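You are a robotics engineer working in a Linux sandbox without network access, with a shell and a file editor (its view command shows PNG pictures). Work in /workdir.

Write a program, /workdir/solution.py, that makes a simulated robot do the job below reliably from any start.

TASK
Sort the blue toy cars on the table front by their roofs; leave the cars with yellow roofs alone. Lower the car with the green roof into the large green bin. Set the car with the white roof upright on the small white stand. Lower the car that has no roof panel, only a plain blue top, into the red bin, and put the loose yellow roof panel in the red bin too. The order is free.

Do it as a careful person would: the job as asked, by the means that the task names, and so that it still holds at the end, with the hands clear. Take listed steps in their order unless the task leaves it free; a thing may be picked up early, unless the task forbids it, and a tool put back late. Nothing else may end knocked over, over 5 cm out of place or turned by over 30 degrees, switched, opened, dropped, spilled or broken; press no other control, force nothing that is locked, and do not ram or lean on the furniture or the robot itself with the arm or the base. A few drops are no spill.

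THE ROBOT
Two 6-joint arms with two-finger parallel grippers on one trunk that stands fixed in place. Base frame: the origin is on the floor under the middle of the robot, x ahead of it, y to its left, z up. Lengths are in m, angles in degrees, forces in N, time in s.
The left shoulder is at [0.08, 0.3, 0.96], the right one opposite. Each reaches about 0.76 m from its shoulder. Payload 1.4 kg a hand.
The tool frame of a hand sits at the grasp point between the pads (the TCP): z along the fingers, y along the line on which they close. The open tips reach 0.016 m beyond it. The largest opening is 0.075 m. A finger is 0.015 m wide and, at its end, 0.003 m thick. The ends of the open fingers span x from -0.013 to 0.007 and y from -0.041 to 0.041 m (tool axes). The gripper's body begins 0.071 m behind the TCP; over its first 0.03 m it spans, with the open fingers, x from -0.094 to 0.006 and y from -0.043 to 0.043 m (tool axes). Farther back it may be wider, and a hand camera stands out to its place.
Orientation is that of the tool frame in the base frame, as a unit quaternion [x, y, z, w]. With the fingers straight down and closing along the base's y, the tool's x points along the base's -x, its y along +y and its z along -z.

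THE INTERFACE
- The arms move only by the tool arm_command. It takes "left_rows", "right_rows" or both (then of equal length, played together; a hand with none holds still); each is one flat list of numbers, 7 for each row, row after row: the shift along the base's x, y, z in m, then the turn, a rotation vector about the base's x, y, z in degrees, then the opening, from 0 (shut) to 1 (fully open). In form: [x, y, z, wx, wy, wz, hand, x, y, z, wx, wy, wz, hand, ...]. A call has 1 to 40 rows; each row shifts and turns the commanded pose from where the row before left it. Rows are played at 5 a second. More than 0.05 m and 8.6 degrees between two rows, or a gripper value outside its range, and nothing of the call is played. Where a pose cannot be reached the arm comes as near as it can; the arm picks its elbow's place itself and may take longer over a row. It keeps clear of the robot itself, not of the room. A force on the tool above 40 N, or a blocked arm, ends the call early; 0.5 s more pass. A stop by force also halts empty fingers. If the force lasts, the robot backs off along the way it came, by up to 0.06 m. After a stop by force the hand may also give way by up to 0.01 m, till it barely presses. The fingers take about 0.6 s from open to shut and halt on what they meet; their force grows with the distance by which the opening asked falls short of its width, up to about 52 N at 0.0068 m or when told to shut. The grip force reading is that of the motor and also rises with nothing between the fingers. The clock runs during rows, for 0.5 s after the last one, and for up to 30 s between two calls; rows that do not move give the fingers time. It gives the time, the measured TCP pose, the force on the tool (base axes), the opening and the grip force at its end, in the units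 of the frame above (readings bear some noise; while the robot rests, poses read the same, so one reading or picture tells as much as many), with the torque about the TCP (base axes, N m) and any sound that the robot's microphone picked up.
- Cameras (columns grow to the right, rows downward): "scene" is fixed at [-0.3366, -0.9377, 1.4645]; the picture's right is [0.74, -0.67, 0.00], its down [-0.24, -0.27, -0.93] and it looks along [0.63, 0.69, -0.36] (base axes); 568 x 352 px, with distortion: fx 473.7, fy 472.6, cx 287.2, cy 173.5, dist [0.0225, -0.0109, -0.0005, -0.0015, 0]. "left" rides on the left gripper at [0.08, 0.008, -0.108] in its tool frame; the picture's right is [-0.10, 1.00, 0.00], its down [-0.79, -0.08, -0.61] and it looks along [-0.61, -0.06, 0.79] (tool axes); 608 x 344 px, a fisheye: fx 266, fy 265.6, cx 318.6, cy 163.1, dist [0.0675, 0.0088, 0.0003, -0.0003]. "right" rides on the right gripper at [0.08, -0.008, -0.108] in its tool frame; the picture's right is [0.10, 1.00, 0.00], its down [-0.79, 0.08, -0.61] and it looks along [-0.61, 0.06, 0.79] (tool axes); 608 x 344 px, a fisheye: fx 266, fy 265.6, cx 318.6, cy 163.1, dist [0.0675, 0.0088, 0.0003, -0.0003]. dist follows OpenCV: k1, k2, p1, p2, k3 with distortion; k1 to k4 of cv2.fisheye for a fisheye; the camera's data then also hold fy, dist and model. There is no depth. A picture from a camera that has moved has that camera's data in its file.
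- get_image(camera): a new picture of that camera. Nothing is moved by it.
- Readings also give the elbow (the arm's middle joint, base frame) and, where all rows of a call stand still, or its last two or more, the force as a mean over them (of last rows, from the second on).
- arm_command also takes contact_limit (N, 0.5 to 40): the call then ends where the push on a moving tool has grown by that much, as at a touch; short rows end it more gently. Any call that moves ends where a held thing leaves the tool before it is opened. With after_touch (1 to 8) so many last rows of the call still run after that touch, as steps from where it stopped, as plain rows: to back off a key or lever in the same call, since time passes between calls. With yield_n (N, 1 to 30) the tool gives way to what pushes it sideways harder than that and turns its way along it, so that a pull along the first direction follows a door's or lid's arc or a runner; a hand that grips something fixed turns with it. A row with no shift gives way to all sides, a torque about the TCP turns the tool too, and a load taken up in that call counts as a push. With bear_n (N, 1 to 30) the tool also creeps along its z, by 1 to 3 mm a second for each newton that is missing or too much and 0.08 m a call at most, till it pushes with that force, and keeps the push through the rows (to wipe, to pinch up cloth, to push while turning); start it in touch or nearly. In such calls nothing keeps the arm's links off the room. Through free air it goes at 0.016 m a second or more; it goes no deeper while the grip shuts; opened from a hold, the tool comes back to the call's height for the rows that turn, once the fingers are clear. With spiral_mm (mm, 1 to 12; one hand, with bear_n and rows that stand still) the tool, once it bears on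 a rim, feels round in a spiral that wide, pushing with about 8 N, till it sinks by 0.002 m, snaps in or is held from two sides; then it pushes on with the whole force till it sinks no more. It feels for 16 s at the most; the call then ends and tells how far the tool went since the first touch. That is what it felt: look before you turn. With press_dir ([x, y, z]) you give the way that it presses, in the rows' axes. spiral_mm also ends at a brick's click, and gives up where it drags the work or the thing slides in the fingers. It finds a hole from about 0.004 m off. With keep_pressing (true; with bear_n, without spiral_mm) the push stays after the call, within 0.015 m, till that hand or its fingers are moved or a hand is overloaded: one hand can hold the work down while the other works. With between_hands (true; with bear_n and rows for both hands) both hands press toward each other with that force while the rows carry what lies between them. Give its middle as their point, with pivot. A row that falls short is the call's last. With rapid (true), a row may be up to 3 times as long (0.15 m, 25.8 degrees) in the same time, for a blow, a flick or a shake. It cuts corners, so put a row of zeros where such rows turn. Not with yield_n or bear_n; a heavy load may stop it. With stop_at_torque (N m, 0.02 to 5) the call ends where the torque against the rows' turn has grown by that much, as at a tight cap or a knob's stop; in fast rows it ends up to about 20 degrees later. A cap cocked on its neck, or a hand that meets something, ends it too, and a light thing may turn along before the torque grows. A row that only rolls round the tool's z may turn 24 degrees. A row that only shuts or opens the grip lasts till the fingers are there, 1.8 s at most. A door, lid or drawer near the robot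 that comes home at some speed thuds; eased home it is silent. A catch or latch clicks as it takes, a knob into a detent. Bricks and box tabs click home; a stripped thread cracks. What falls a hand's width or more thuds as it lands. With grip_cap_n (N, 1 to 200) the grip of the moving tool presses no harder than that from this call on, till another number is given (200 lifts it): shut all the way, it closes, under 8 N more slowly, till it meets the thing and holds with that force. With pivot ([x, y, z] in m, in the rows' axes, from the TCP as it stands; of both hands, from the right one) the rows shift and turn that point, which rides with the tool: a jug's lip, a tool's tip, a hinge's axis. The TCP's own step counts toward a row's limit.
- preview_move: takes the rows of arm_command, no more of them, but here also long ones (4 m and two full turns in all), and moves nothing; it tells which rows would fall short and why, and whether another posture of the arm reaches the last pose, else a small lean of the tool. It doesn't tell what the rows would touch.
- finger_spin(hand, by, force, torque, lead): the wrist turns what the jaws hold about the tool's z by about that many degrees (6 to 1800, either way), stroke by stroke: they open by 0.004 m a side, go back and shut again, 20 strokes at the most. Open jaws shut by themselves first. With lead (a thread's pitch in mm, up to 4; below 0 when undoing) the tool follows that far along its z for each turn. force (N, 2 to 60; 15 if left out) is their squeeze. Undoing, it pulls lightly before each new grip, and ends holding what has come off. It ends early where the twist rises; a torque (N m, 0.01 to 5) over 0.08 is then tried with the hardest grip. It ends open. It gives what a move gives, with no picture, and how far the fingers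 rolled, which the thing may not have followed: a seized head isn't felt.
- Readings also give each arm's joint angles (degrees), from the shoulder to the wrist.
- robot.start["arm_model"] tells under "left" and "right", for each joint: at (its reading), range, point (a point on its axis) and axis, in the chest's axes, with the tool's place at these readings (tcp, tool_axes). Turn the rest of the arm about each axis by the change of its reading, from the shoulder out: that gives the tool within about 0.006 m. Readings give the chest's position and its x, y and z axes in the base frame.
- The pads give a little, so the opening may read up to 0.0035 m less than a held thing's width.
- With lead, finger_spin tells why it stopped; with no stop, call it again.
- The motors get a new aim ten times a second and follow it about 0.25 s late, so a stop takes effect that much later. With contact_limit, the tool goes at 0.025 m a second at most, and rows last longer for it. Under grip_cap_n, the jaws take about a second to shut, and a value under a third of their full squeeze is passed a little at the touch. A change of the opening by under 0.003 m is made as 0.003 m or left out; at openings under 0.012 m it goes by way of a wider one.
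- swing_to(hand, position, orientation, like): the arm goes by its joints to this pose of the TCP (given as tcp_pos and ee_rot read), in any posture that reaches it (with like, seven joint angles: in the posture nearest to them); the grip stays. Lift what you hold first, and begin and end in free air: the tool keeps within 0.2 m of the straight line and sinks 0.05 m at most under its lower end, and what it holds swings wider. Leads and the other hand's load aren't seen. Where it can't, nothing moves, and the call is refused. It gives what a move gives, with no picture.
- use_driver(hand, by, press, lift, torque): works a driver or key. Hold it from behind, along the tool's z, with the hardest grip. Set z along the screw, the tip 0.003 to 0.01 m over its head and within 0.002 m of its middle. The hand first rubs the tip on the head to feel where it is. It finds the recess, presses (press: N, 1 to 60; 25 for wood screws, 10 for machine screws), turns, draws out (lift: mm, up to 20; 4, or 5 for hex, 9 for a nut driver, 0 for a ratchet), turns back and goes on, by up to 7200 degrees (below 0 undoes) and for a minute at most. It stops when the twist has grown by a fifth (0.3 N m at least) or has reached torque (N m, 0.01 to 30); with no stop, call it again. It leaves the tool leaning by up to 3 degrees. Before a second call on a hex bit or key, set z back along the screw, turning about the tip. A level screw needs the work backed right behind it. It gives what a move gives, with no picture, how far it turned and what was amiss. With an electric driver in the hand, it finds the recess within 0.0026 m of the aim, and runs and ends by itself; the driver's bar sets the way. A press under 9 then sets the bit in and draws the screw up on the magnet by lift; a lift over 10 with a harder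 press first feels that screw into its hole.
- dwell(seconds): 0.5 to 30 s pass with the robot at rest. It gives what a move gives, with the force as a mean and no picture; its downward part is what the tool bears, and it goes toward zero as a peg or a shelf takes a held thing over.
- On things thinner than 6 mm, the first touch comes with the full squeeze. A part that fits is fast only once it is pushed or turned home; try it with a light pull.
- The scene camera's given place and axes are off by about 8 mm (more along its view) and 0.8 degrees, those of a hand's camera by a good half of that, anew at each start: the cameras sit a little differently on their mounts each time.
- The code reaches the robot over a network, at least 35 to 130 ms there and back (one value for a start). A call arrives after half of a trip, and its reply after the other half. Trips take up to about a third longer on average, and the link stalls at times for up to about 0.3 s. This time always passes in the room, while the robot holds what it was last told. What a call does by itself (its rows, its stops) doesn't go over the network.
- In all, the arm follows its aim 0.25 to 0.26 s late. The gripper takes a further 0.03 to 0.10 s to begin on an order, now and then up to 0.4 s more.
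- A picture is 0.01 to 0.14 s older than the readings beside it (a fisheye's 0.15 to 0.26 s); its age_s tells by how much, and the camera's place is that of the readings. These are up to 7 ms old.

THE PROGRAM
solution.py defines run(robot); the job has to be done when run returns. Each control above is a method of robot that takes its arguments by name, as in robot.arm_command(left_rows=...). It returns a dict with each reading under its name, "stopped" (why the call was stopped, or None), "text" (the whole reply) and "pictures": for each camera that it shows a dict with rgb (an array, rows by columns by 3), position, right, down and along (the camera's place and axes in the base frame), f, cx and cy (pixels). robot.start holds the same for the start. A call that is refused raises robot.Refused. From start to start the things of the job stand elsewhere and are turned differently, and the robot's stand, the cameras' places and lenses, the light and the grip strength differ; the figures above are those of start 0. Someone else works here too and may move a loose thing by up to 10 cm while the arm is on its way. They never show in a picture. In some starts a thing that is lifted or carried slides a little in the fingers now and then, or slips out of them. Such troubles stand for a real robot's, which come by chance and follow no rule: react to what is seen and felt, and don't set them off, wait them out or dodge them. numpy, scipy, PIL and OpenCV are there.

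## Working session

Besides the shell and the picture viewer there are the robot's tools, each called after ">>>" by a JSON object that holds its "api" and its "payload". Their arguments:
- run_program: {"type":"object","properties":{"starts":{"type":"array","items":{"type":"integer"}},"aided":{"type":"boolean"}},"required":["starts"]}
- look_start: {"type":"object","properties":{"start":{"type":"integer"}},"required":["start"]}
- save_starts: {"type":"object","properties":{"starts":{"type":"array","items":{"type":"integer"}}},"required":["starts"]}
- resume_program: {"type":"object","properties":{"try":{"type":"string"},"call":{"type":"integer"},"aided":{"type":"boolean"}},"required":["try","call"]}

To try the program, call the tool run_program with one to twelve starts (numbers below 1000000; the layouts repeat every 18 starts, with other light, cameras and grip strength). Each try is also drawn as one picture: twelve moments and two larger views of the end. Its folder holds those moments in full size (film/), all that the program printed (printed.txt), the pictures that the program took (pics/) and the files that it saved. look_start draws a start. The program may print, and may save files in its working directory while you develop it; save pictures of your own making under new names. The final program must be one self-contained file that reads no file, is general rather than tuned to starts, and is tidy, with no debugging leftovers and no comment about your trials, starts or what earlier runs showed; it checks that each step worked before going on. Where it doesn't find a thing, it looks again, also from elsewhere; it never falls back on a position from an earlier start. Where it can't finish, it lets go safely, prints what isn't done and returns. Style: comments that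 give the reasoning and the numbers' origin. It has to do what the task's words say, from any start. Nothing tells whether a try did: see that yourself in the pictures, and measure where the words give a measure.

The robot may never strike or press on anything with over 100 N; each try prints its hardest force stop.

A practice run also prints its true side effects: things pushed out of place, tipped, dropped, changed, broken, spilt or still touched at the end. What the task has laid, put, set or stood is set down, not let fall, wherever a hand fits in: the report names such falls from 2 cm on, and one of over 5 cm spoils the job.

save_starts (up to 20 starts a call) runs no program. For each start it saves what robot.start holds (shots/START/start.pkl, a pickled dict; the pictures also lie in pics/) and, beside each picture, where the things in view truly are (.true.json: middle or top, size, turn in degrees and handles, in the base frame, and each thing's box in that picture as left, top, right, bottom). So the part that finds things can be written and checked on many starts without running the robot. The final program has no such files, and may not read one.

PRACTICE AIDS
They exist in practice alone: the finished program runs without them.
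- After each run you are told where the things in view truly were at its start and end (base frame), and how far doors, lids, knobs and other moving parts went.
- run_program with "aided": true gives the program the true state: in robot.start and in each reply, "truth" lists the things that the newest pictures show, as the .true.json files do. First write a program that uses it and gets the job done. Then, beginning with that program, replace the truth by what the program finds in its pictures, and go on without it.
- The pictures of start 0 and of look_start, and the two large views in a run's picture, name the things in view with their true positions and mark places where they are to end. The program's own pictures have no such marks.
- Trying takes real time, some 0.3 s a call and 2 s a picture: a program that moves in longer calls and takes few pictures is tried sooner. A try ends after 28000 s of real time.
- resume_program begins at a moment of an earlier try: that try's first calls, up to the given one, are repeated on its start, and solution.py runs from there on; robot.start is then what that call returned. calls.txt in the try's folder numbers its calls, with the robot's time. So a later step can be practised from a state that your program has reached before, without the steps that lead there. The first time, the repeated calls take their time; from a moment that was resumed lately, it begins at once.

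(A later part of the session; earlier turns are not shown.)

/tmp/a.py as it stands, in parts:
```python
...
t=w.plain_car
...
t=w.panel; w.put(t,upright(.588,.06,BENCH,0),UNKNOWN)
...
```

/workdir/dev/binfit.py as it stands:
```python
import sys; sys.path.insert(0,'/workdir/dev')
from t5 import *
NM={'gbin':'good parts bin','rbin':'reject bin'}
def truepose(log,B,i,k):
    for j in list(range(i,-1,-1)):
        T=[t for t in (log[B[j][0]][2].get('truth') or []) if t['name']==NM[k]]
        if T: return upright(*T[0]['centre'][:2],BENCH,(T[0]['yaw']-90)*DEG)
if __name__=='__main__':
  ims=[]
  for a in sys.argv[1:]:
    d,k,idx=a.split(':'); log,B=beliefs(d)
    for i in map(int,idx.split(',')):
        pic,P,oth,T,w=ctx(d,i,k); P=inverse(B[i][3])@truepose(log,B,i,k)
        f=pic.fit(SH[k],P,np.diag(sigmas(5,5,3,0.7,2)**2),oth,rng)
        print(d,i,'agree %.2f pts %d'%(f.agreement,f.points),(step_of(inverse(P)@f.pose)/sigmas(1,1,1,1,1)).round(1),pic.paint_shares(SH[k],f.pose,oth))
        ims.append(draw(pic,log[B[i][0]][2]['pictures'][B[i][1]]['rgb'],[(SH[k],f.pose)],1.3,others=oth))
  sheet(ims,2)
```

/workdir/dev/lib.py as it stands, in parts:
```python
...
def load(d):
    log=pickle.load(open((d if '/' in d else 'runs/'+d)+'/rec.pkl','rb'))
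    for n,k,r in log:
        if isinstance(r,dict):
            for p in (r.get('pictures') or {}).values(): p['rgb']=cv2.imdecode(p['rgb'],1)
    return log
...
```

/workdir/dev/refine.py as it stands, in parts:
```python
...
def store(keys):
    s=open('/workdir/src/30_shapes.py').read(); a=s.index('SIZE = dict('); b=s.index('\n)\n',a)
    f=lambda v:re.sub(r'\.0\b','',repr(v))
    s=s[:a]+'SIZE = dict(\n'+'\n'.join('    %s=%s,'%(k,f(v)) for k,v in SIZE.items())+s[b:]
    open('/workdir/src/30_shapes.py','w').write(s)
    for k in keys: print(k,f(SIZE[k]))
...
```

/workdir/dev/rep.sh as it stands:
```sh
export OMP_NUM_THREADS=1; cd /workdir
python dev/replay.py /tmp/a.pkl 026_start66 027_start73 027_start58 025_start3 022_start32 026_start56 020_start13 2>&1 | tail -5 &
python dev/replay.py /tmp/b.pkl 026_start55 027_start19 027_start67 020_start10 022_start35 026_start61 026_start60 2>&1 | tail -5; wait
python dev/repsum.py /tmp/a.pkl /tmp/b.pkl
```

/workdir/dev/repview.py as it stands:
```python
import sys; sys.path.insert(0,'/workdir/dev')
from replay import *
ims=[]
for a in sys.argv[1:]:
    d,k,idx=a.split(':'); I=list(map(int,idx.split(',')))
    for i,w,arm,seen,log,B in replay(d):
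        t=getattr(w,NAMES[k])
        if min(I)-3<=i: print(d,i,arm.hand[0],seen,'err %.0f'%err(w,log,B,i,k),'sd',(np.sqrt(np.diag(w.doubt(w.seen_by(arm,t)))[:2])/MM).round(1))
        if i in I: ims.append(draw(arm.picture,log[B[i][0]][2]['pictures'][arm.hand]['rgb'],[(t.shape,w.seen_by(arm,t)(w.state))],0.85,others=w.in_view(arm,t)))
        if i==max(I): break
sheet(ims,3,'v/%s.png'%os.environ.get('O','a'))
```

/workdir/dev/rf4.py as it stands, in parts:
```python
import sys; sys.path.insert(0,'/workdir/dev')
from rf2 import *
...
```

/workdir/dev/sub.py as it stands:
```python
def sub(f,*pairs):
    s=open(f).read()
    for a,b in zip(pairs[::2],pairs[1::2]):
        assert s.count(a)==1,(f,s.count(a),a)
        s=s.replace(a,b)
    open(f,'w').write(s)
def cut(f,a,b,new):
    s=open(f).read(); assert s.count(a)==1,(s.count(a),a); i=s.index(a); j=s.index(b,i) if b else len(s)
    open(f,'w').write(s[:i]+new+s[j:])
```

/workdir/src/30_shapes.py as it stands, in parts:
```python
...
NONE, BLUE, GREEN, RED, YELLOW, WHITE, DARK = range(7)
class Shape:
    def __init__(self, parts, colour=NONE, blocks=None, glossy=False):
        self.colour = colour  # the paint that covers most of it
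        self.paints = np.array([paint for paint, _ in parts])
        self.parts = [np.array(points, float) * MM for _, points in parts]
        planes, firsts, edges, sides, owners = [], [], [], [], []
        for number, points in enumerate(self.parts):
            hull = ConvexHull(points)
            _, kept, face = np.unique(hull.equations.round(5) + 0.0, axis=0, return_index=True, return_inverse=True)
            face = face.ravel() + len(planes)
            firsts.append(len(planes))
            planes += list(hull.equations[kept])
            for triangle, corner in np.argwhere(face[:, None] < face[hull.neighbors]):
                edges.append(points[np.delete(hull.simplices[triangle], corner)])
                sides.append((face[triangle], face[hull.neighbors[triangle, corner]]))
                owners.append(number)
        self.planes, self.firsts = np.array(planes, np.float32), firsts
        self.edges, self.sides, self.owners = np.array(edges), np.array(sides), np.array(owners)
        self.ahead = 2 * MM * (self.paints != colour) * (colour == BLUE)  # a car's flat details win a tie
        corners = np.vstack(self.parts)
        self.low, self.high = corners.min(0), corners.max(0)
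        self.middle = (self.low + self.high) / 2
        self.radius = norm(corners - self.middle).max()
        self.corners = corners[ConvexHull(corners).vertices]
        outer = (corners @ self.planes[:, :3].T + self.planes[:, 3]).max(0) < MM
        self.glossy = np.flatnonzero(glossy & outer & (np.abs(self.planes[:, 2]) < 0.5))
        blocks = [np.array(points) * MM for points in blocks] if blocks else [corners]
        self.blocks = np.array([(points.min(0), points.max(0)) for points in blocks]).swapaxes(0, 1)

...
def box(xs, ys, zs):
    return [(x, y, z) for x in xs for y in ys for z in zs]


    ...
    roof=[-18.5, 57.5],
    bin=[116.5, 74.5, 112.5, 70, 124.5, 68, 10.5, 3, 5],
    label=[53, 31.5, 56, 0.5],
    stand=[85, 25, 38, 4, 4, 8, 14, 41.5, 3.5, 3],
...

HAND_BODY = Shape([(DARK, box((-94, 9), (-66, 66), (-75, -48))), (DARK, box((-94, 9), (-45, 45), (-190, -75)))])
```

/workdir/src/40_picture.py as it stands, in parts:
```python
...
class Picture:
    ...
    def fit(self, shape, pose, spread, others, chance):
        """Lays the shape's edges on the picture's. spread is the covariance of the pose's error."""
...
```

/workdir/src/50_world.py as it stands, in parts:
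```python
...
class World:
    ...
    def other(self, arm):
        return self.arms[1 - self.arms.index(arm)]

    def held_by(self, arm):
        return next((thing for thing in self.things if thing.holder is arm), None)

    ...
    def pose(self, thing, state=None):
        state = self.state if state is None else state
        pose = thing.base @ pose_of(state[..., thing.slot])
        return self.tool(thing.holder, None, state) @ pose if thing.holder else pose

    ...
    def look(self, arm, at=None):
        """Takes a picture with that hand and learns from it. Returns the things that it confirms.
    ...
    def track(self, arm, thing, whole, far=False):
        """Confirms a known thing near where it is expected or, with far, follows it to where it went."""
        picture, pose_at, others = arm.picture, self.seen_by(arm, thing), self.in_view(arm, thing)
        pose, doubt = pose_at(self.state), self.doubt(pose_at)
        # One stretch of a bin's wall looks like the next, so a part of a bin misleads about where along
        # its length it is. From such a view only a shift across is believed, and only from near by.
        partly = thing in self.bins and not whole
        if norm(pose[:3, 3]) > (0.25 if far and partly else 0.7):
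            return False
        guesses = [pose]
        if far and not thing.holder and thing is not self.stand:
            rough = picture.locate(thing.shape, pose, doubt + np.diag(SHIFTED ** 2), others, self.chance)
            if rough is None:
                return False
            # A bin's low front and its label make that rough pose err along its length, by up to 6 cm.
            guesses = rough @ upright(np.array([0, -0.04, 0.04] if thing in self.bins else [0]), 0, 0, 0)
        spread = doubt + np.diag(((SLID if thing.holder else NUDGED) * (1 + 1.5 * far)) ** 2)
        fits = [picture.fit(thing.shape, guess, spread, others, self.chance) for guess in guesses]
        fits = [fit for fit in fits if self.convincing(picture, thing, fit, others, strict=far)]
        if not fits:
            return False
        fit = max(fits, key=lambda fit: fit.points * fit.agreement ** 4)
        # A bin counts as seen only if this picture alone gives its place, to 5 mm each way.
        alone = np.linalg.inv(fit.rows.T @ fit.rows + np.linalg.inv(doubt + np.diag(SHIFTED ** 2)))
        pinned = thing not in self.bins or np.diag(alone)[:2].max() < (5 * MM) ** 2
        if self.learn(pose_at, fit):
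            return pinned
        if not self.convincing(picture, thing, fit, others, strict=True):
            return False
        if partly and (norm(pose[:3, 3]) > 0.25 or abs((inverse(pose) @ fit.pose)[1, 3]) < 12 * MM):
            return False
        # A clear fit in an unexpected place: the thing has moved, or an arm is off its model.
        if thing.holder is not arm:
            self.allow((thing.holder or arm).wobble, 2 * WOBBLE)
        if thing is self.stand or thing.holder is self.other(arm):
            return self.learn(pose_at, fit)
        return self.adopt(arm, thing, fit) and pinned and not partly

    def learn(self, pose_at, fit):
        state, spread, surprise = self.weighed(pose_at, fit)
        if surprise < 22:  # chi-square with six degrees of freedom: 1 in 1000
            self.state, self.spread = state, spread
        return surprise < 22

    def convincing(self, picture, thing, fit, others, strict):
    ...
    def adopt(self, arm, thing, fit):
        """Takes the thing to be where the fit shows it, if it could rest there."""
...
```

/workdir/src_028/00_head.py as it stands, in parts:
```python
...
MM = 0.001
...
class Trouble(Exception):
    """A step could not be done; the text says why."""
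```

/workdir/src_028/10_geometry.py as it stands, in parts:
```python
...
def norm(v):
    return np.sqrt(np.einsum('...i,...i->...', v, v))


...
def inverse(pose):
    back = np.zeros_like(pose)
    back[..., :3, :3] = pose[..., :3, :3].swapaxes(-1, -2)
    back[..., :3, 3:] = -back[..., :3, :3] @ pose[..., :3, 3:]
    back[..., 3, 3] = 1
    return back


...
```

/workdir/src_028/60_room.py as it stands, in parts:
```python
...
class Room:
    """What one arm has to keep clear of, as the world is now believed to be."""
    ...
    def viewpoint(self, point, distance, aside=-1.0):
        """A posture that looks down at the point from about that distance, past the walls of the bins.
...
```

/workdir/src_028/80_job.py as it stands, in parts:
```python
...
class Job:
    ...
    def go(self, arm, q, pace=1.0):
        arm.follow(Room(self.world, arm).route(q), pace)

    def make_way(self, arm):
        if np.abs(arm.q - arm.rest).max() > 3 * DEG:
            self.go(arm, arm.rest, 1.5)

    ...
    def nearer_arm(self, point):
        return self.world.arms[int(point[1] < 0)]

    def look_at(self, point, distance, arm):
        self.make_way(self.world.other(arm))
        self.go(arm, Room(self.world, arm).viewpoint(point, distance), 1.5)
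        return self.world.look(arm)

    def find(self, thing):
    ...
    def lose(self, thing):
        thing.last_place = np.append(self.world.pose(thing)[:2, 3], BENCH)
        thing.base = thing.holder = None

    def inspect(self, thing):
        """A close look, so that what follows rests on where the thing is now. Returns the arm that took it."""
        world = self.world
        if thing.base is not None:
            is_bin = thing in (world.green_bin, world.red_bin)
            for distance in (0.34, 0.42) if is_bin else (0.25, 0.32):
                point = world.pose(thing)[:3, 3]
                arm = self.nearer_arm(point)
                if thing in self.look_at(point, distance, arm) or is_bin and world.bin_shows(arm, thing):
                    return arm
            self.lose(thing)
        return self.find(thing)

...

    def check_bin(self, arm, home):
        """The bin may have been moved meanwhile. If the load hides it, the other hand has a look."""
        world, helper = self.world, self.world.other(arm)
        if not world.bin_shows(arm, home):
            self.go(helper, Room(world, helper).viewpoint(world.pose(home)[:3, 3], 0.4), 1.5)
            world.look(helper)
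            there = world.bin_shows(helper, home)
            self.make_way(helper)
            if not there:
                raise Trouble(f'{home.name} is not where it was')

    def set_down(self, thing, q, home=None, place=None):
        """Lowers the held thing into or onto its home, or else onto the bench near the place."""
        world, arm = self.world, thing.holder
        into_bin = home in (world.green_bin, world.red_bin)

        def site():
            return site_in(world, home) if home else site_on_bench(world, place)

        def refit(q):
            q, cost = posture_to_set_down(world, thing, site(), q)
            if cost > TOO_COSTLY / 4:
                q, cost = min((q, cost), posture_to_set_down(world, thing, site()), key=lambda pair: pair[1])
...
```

View /workdir/v/a.png

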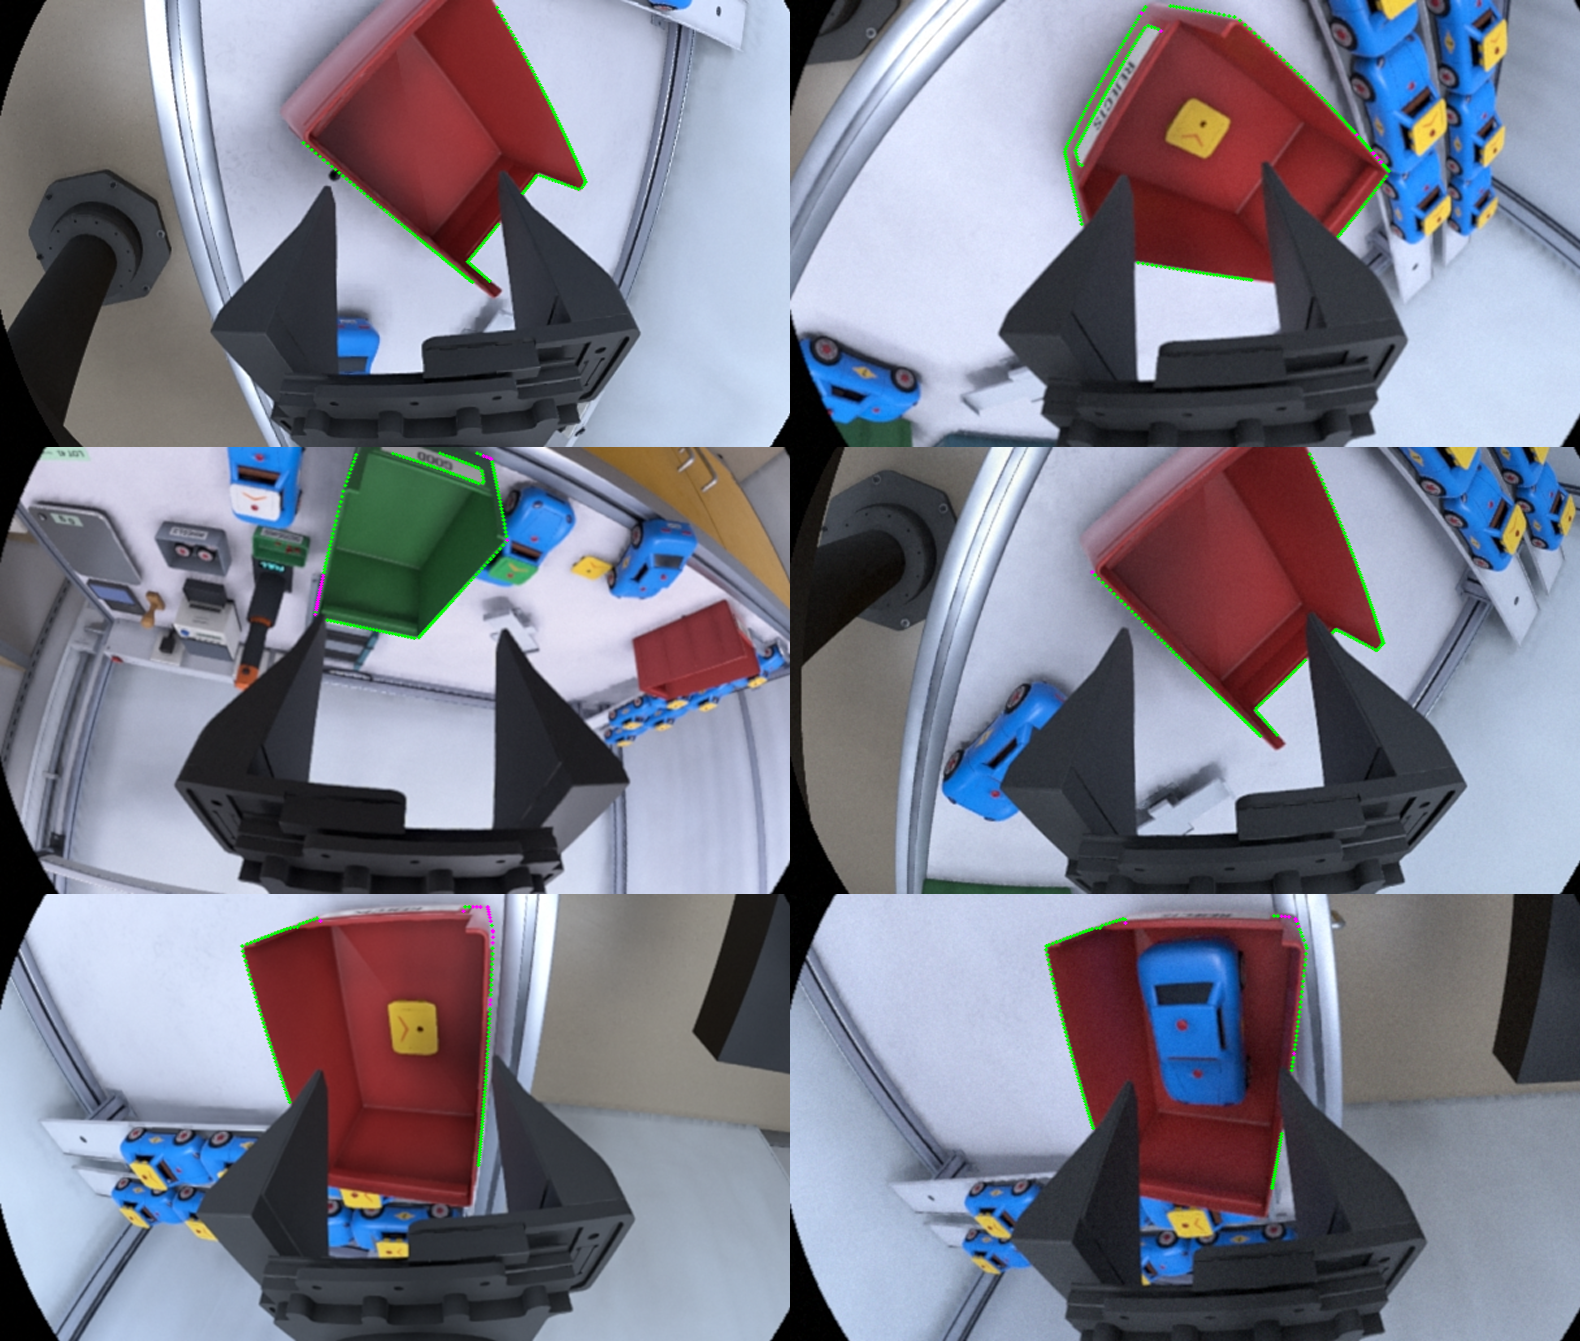

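```bash
cd /workdir && export OMP_NUM_THREADS=1 && cat > /tmp/e.py <<'EOF'
import sys; sys.path.insert(0,'/workdir/dev')
from sub import *
sub('src/30_shapes.py',"label=[53, 31.5, 56, 0.5],","label=[56, 34.5, 55, 3.5],","bin=[116.5, 74.5, 112.5, 70, 124.5, 68, 10.5, 3, 5]","bin=[116, 74.5, 113, 69, 125, 69, 10.5, 3, 5]",
".max(0) < MM",".max(0) < 5 * MM",
"HAND_BODY = Shape([(DARK, box((-94, 9), (-66, 66), (-75, -48))), (DARK, box((-94, 9), (-45, 45), (-190, -75)))])",
"""HAND_BODY = Shape([(DARK, points) for points in (
    box((-94, 9), (-66, -30), (-75, -48)), box((-94, 9), (30, 66), (-75, -48)),
    box((-94, 6), (-30, 30), (-75, -60)), box((-94, 9), (-45, 45), (-190, -75)))])""")
EOF
python /tmp/e.py; GL=0.35 sh dev/rep.sh; GL=0.25 sh dev/rep.sh
```

```text
gbin view 37 seen 0.86 err med 3.3 p95 41.7 >12: 3 | moved: 111 found 91, unseen 17, false [34. 39. 39.]
gbin top 16 seen 1.00 err med 2.8 p95 5.2 >12: 0 | moved: 48 found 0, unseen 48, false []
gbin side 342 seen 0.55 err med 2.5 p95 38.2 >12: 20 | moved: 118 found 1, unseen 117, false []
rbin view 76 seen 1.00 err med 2.0 p95 5.6 >12: 1 | moved: 228 found 226, unseen 0, false [34. 37.]
rbin top 35 seen 0.86 err med 1.6 p95 3.9 >12: 0 | moved: 105 found 0, unseen 105, false []
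rbin side 146 seen 0.51 err med 1.6 p95 4.3 >12: 0 | moved: 45 found 0, unseen 45, false []
unseen views [('start66', 18, 'g'), ('start73', 18, 'g'), ('_start3', 8, 'g'), ('start32', 18, 'g'), ('start13', 8, 'g')]
big errors 10:18r=17
gbin view 37 seen 0.41 err med 3.5 p95 41.6 >12: 5 | moved: 111 found 36, unseen 75, false []
gbin top 16 seen 0.88 err med 2.4 p95 11.8 >12: 1 | moved: 48 found 0, unseen 47, false [37.]
gbin side 344 seen 0.40 err med 2.3 p95 38.5 >12: 48 | moved: 120 found 0, unseen 120, false []
rbin view 76 seen 1.00 err med 2.5 p95 8.1 >12: 1 | moved: 228 found 227, unseen 0, false [35.]
rbin top 35 seen 0.83 err med 2.1 p95 4.9 >12: 0 | moved: 105 found 0, unseen 104, false [37.]
rbin side 146 seen 0.50 err med 2.1 p95 4.9 >12: 0 | moved: 45 found 0, unseen 45, false []
unseen views [('start66', 8, 'g'), ('start66', 17, 'g'), ('start66', 18, 'g'), ('start73', 18, 'g'), ('start58', 8, 'g'), ('start58', 17, 'g'), ('_start3', 8, 'g'), ('_start3', 15, 'g'), ('_start3', 23, 'g'), ('start32', 17, 'g'), ('start32', 18, 'g'), ('start56', 8, 'g')]
big errors t3:60r=17 19:23g=33 19:25g=33 10:18r=18
```

```bash
cd /workdir && export OMP_NUM_THREADS=1 && GL=0.3 python dev/binfit.py 026_start66:gbin:18 027_start73:gbin:18 025_start3:gbin:8 020_start13:gbin:8 027_start58:gbin:8 020_start10:rbin:18
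```

```text
026_start66 18 agree 0.51 pts 93 [-5.6  1.  -0.5 -0.1 -0.4  0. ] [np.float64(0.8578637510513036), np.float64(0.7846153846153846)]
027_start73 18 agree 0.82 pts 98 [ 2.2 -0.3 -0.5  0.3 -0.8  0.4] [np.float64(0.8938172043010753), nan]
025_start3 8 agree 0.71 pts 122 [15.4  3.  -1.6  0.2  0.6 -0. ] [np.float64(0.9254302103250478), np.float64(0.8620689655172413)]
020_start13 8 agree 0.69 pts 131 [ 8.8  4.9 -0.6  0.4  0.8 -0.1] [np.float64(0.9019607843137255), np.float64(0.8723404255319149)]
027_start58 8 agree 0.66 pts 96 [-0.3  1.7 -0.2  0.  -0.3 -0.5] [np.float64(0.9583666933546837), np.float64(0.8113207547169812)]
020_start10 18 agree 0.98 pts 96 [-13.4  -9.    0.6   0.1  -0.1   0.1] [np.float64(0.9991776315789473), np.float64(0.0)]
```

View /workdir/v/a.png

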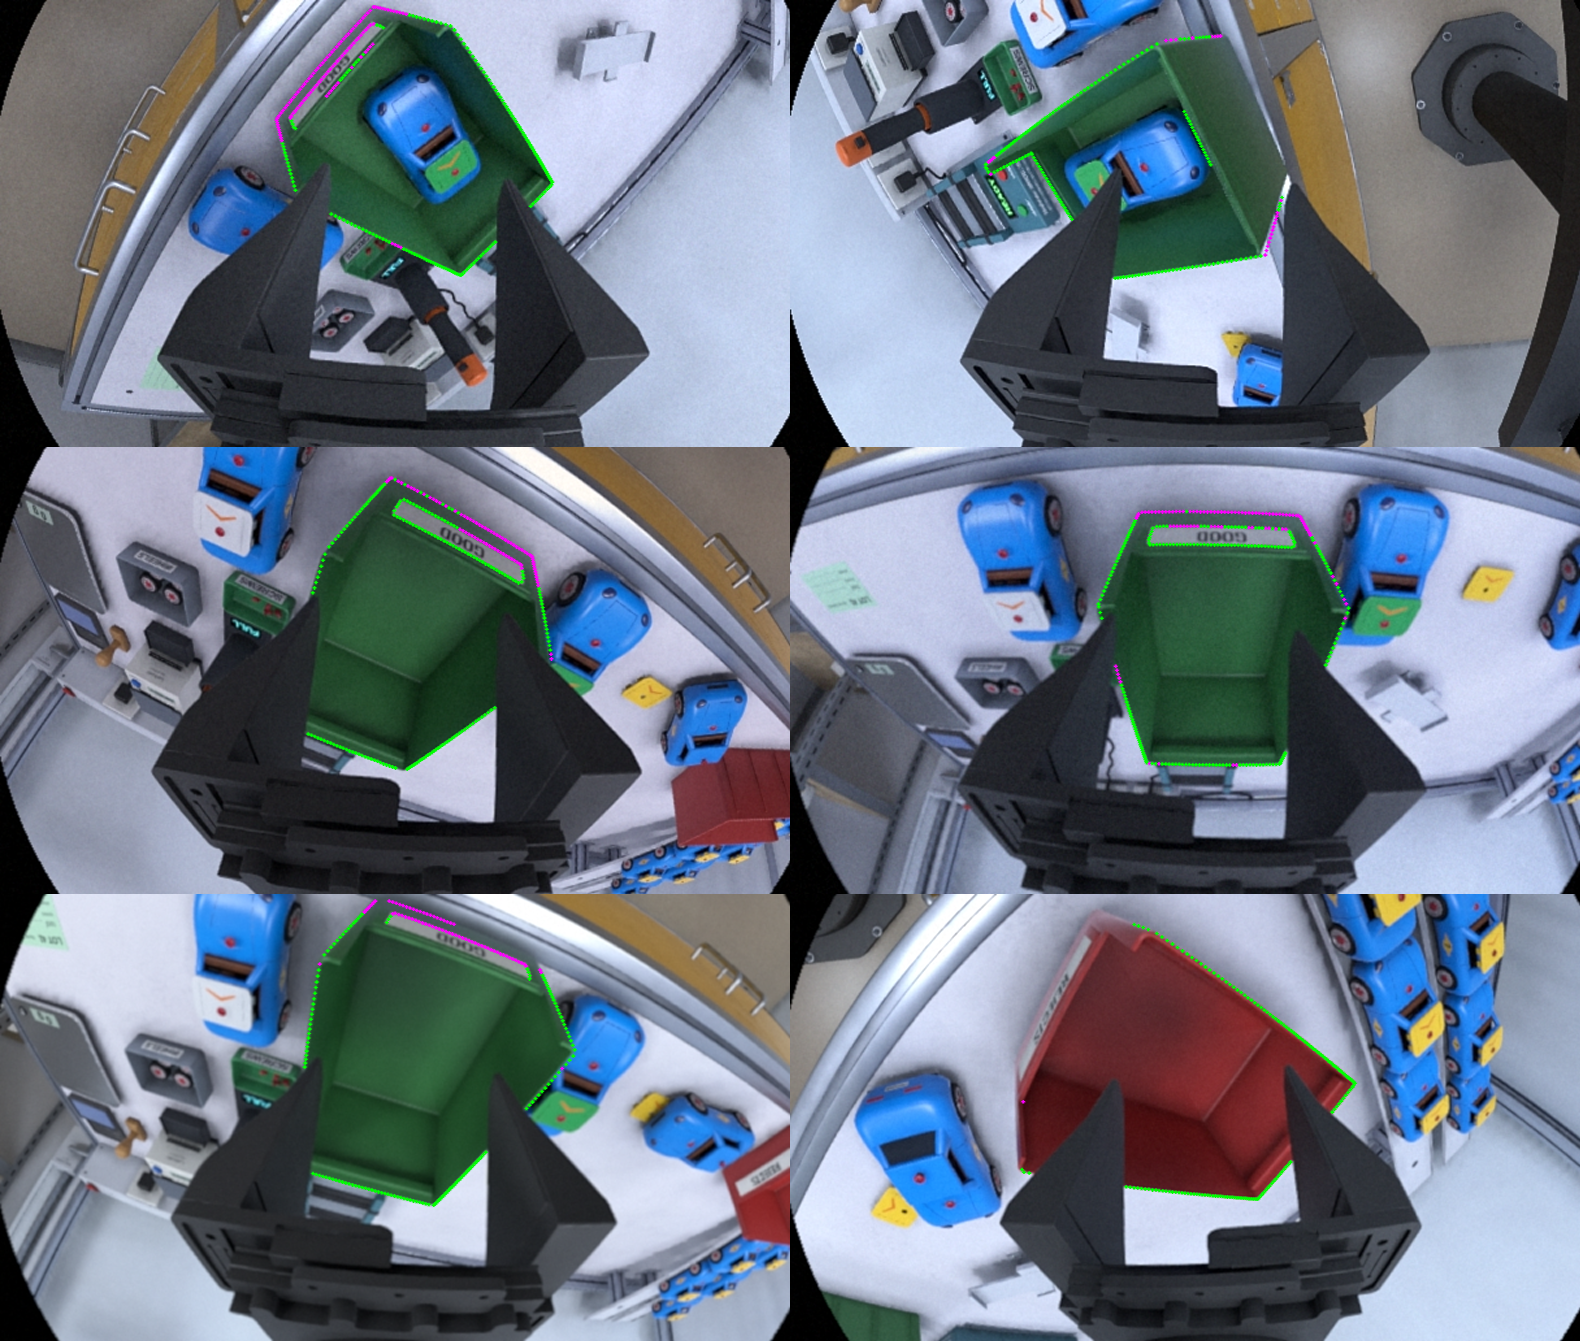

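```bash
cd /workdir && export OMP_NUM_THREADS=1 && sed -i 's/> -GL)/> -0.5)/; /^GL = float/d' src/30_shapes.py && sh dev/rep.sh
```

```text
gbin view 37 seen 0.97 err med 3.3 p95 12.7 >12: 2 | moved: 111 found 108, unseen 0, false [34. 34. 34.]
gbin top 16 seen 1.00 err med 2.9 p95 4.9 >12: 0 | moved: 48 found 0, unseen 48, false []
gbin side 344 seen 0.35 err med 1.8 p95 34.2 >12: 24 | moved: 120 found 0, unseen 120, false []
rbin view 76 seen 1.00 err med 2.6 p95 8.0 >12: 1 | moved: 228 found 226, unseen 0, false [32. 73.]
rbin top 35 seen 0.83 err med 1.7 p95 5.2 >12: 0 | moved: 105 found 0, unseen 104, false [38.]
rbin side 146 seen 0.40 err med 1.8 p95 5.5 >12: 0 | moved: 45 found 0, unseen 45, false []
unseen views [('start19', 17, 'g')]
big errors t3:8g=18 10:18r=16
```

```bash
cd /workdir && export OMP_NUM_THREADS=1 && python - <<'EOF'
import pickle
R=pickle.load(open('/tmp/a.pkl','rb'))+pickle.load(open('/tmp/b.pkl','rb'))
print([(x['d'],x['i']) for x in R if x['kind']=='top' and not x['seen']])
print([(x['d'],x['i'],x['k'],x['trials']) for x in R if x['kind'] in('top','view') and any(t[0] and t[1]>25 for t in x['trials'])])
L={}
for x in R:
    if x['kind']=='top' and not x['seen']: L.setdefault(x['d'],[]).append(x['i'])
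open('/tmp/args','w').write(' '.join('%s:rbin:%s'%(d,','.join(map(str,I))) for d,I in L.items()))
EOF
python dev/repview.py $(cat /tmp/args) | tail -30
```

```text
[('026_start66', 48), ('027_start73', 42), ('027_start58', 49), ('026_start55', 60), ('026_start60', 41), ('026_start60', 44)]
[('025_start3', 55, 'rbin', [(True, np.float64(1.3748687616280468), 38.75171823288457), (True, np.float64(31.80329705718577), 35.72515631982104), (True, np.float64(0.8095435825418942), 82.16478788944148)]), ('025_start3', 62, 'rbin', [(True, np.float64(0.7519292329830877), 63.41118397156753), (True, np.float64(0.42137582408933644), 90.13233658129224), (True, np.float64(73.37996736135973), 69.57809518845693)]), ('027_start19', 17, 'gbin', [(True, np.float64(33.87762081395705), 54.6667954828657), (True, np.float64(33.82072787795425), 68.37519361947047), (True, np.float64(33.82783782431249), 64.257604554619)]), ('027_start19', 31, 'rbin', [(False, np.float64(147.71752783217002), 90.16407207604895), (True, np.float64(38.08397786027487), 37.26575621473602), (False, np.float64(145.58597140610874), 78.31598974494588)])]
026_start66 45 l ['white', 'plain', 'stand'] err 3 sd [1.2 0.5]
026_start66 46 l ['plain', 'stand'] err 3 sd [1.2 0.5]
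026_start66 47 l ['plain', 'stand'] err 3 sd [1.3 0.7]
026_start66 48 l ['plain', 'stand'] err 3 sd [1.3 0.7]
027_start73 39 l ['gbin', 'rbin', 'plain', 'stand'] err 6 sd [0.4 0.7]
027_start73 40 l ['rbin', 'plain', 'stand'] err 6 sd [0.4 0.7]
027_start73 41 l ['rbin', 'plain', 'stand'] err 6 sd [0.4 0.8]
027_start73 42 l ['plain', 'stand'] err 6 sd [1.6 0.9]
027_start58 46 l ['gbin', 'rbin', 'green', 'white', 'plain', 'stand'] err 6 sd [0.8 1.1]
027_start58 47 l ['gbin', 'rbin', 'green', 'white', 'plain', 'stand'] err 6 sd [0.7 0.9]
027_start58 48 l ['gbin', 'rbin', 'green', 'white', 'plain', 'stand'] err 6 sd [0.7 0.9]
027_start58 49 l ['plain', 'panel'] err 6 sd [0.8 0.5]
026_start55 57 l ['gbin', 'plain', 'stand'] err 4 sd [1.2 1.3]
026_start55 58 l ['plain', 'stand'] err 4 sd [1.2 1.1]
026_start55 59 l ['plain', 'stand'] err 4 sd [1.1 1.4]
026_start55 60 l ['plain'] err 4 sd [1.9 1.7]
026_start60 38 l ['plain', 'stand'] err 1 sd [0.5 0.5]
026_start60 39 l ['rbin', 'plain', 'stand'] err 1 sd [2.3 2.3]
026_start60 40 l ['rbin', 'plain', 'stand'] err 1 sd [1.3 0.6]
026_start60 41 l ['plain'] err 1 sd [2.1 1.1]
026_start60 42 l ['rbin', 'plain'] err 1 sd [1.5 0.9]
026_start60 43 l ['rbin', 'plain', 'stand'] err 1 sd [1.3 0.5]
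026_start60 44 l ['gbin', 'plain', 'stand'] err 1 sd [1.3 0.7]
```

View /workdir/v/a.png

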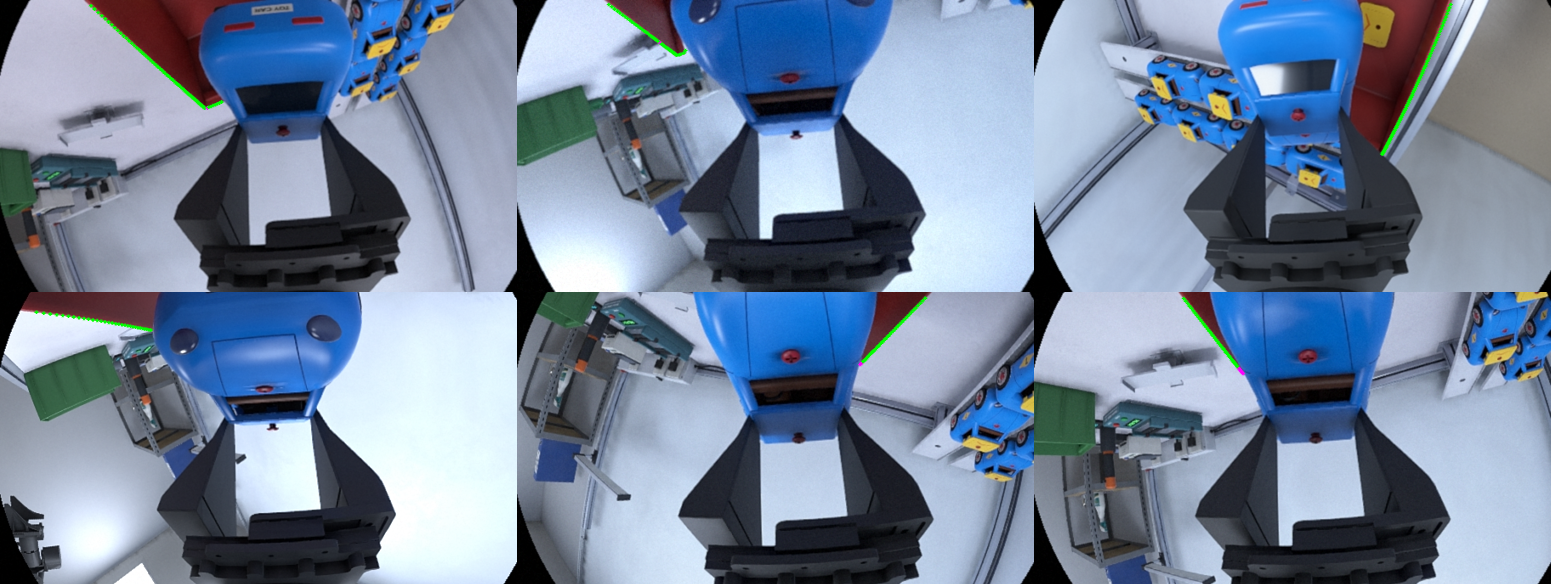

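```bash
cd /workdir && export OMP_NUM_THREADS=1 && cat > /tmp/e.py <<'EOF'
import sys; sys.path.insert(0,'/workdir/dev')
from sub import *
f='src/50_world.py'
cut(f,"        # One stretch of a bin's wall","        guesses = [pose]","""        # One stretch of a bin's wall looks like the next, so a part of a bin misleads about where along its
        # length it is. Such a view is believed only for a shift across, beside an empty hand that it may hit.
        partly = thing in self.bins and not whole
        movable = not partly or norm(pose[:3, 3]) < 0.25 and not self.held_by(arm)
        if norm(pose[:3, 3]) > 0.7 or far and not movable:
            return False
""")
cut(f,"        # A bin counts as seen only","        # A clear fit in an","""        if self.learn(pose_at, fit):
            return True
        if not (movable and self.convincing(picture, thing, fit, others, strict=True)):
            return False
        if partly and abs((inverse(pose) @ fit.pose)[1, 3]) < 12 * MM:
            return False
""")
sub(f,"return self.adopt(arm, thing, fit) and pinned and not partly","return self.adopt(arm, thing, fit)")
f='src/80_job.py'
sub(f,"""    def look_at(self, point, distance, arm):
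""","""    def look_at(self, point, distance, arm, thing=None):
""","""distance), 1.5)
        return self.world.look(arm)
""","""distance), 1.5)
        return self.world.look(arm, thing)
""")
cut(f,"            is_bin = thing in","            self.lose(thing)\n        return","""            for distance in np.array([1, 1.25, 1.1]) * (0.36 if thing in world.bins else 0.25):
                point = world.pose(thing)[:3, 3]
                arm = self.nearer_arm(point)
                # If it shows in a new place, the next look has to bear that out.
                if thing in self.look_at(point, distance, arm, thing) and norm(world.pose(thing)[:3, 3] - point) < 0.015:
                    return arm
""")
cut(f,"    def check_bin(self","    def set_down(self",'''    def check_bin(self, arm, home):
        """The bin may have been moved meanwhile. Unless it has just shown in its place, the other hand looks."""
        world, helper = self.world, self.world.other(arm)
        if home not in arm.seen:
            self.go(helper, Room(world, helper).viewpoint(world.pose(home)[:3, 3], 0.4), 1.5)
            there = home in world.look(helper, home)
            self.make_way(helper)
            if not there:
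                raise Trouble(f'{home.name} is not where it was')

''')
sub(f,"home in (world.green_bin, world.red_bin)","home in world.bins")
EOF
python /tmp/e.py; ./build.sh; cat dev/tips.py; python dev/tips.py plain $(ls runs | grep -E '^02[0-7]_start(19|28|57|58|67)$')
```

```text
1760 solution.py
import sys; sys.path.insert(0,'/workdir/dev')
from bel import *
# fingertip height in the car before the grip and while held, from the believed tool and the believed / true car
for d in sys.argv[2:]:
  log,B=beliefs(d); k=sys.argv[1]; out=[]
  for i,(n,hand,things,cam,tools,seen,widths) in enumerate(B):
    if k not in things: continue
    held=things[k][1]==hand; nxt=i+1<len(B) and B[i+1][2].get(k,(0,0))[1]==hand
    if not(held or nxt): continue
    h=HANDS.index(hand); P=things[k][0]; L=inverse(P)@tools[h]; tips=moved(L,TIP*[1,widths[h],1])/MM
    c=moved(P,np.array([[0,0,0.0345]]))[0]; T=[t['centre'] for t in (log[n][2].get('truth') or []) if t['name']=='toy car']
    e=min((np.array(t)-c for t in T),key=norm)[2]/MM if T else np.nan
    out.append(('%.0f(%+.0f)w%.0f'%(tips[:,2].min(),e,widths[h]/MM)) if held else '| #%d lean %.0f x %.0f z %.1f:'%(i,np.arccos(-L[2,2])/DEG,tips[:,0].mean(),tips[:,2].min()))
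  print(d,*out)
022_start19 | #21 lean 59 x -12 z 57.4: 47(-1)w55 47(-5)w50 52(-0)w50 52(-1)w50 52(-0)w50 | #34 lean 49 x -13 z 58.0: 52(-0)w50 54(+1)w50 54(+1)w50 54(+1)w50 | #88 lean 55 x -14 z 59.1: 57(+0)w50 57(+1)w50 57(+1)w50 57(+1)w50 | #96 lean 52 x -12 z 59.0: 51(-1)w50 56(-1)w50 56(-2)w50 56(-2)w50 | #103 lean 42 x -11 z 57.6: 50(-3)w50
022_start28 | #21 lean 29 x -15 z 57.8: 49(-0)w51 49(-2)w51 49(-3)w51 49(-4)w51 | #39 lean 31 x -17 z 56.8: 48(-3)w51 48(-5)w51 55(-4)w50 55(-1)w50 55(-1)w50 | #48 lean 33 x -17 z 57.6: 48(-1)w51 48(-8)w50 52(-2)w50 52(-1)w50 53(-0)w50 | #57 lean 33 x -16 z 57.5: 49(-1)w51 48(-1)w51 48(-1)w51 48(-0)w51
023_start19
024_start19
026_start57 | #21 lean 29 x -13 z 59.4: 47(-1)w51 47(-1)w51 47(-1)w51 | #39 lean 38 x -14 z 59.2: 48(-1)w50 49(-2)w50 51(-2)w50 52(-1)w50
026_start58 | #21 lean 28 x -15 z 56.9: 51(-1)w50 51(+0)w50 51(+1)w50 | #39 lean 22 x -14 z 58.7: 49(-1)w50 52(-0)w50 52(-1)w50 52(-1)w50
026_start67 | #32 lean 12 x -15 z 58.4: 48(+0)w51 | #40 lean 42 x -7 z 57.0: 51(+0)w54 50(-1)w54 50(-9)w50 50(-6)w50
027_start19 | #21 lean 61 x -23 z 56.8: 48(-1)w51 49(-1)w51 49(-0)w51 | #39 lean 41 x -13 z 58.4: 49(-1)w51
027_start58 | #21 lean 26 x -16 z 56.4: 52(-1)w50 54(-2)w50 54(+0)w50 | #38 lean 42 x -16 z 58.8: 48(-1)w51 | #47 lean 19 x -13 z 57.8: 50(+0)w50 51(-7)w50
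027_start67 | #34 lean 7 x -16 z 56.0: 48(-1)w51 49(-2)w51 50(-1)w51 50(-2)w51 50(-2)w51
```

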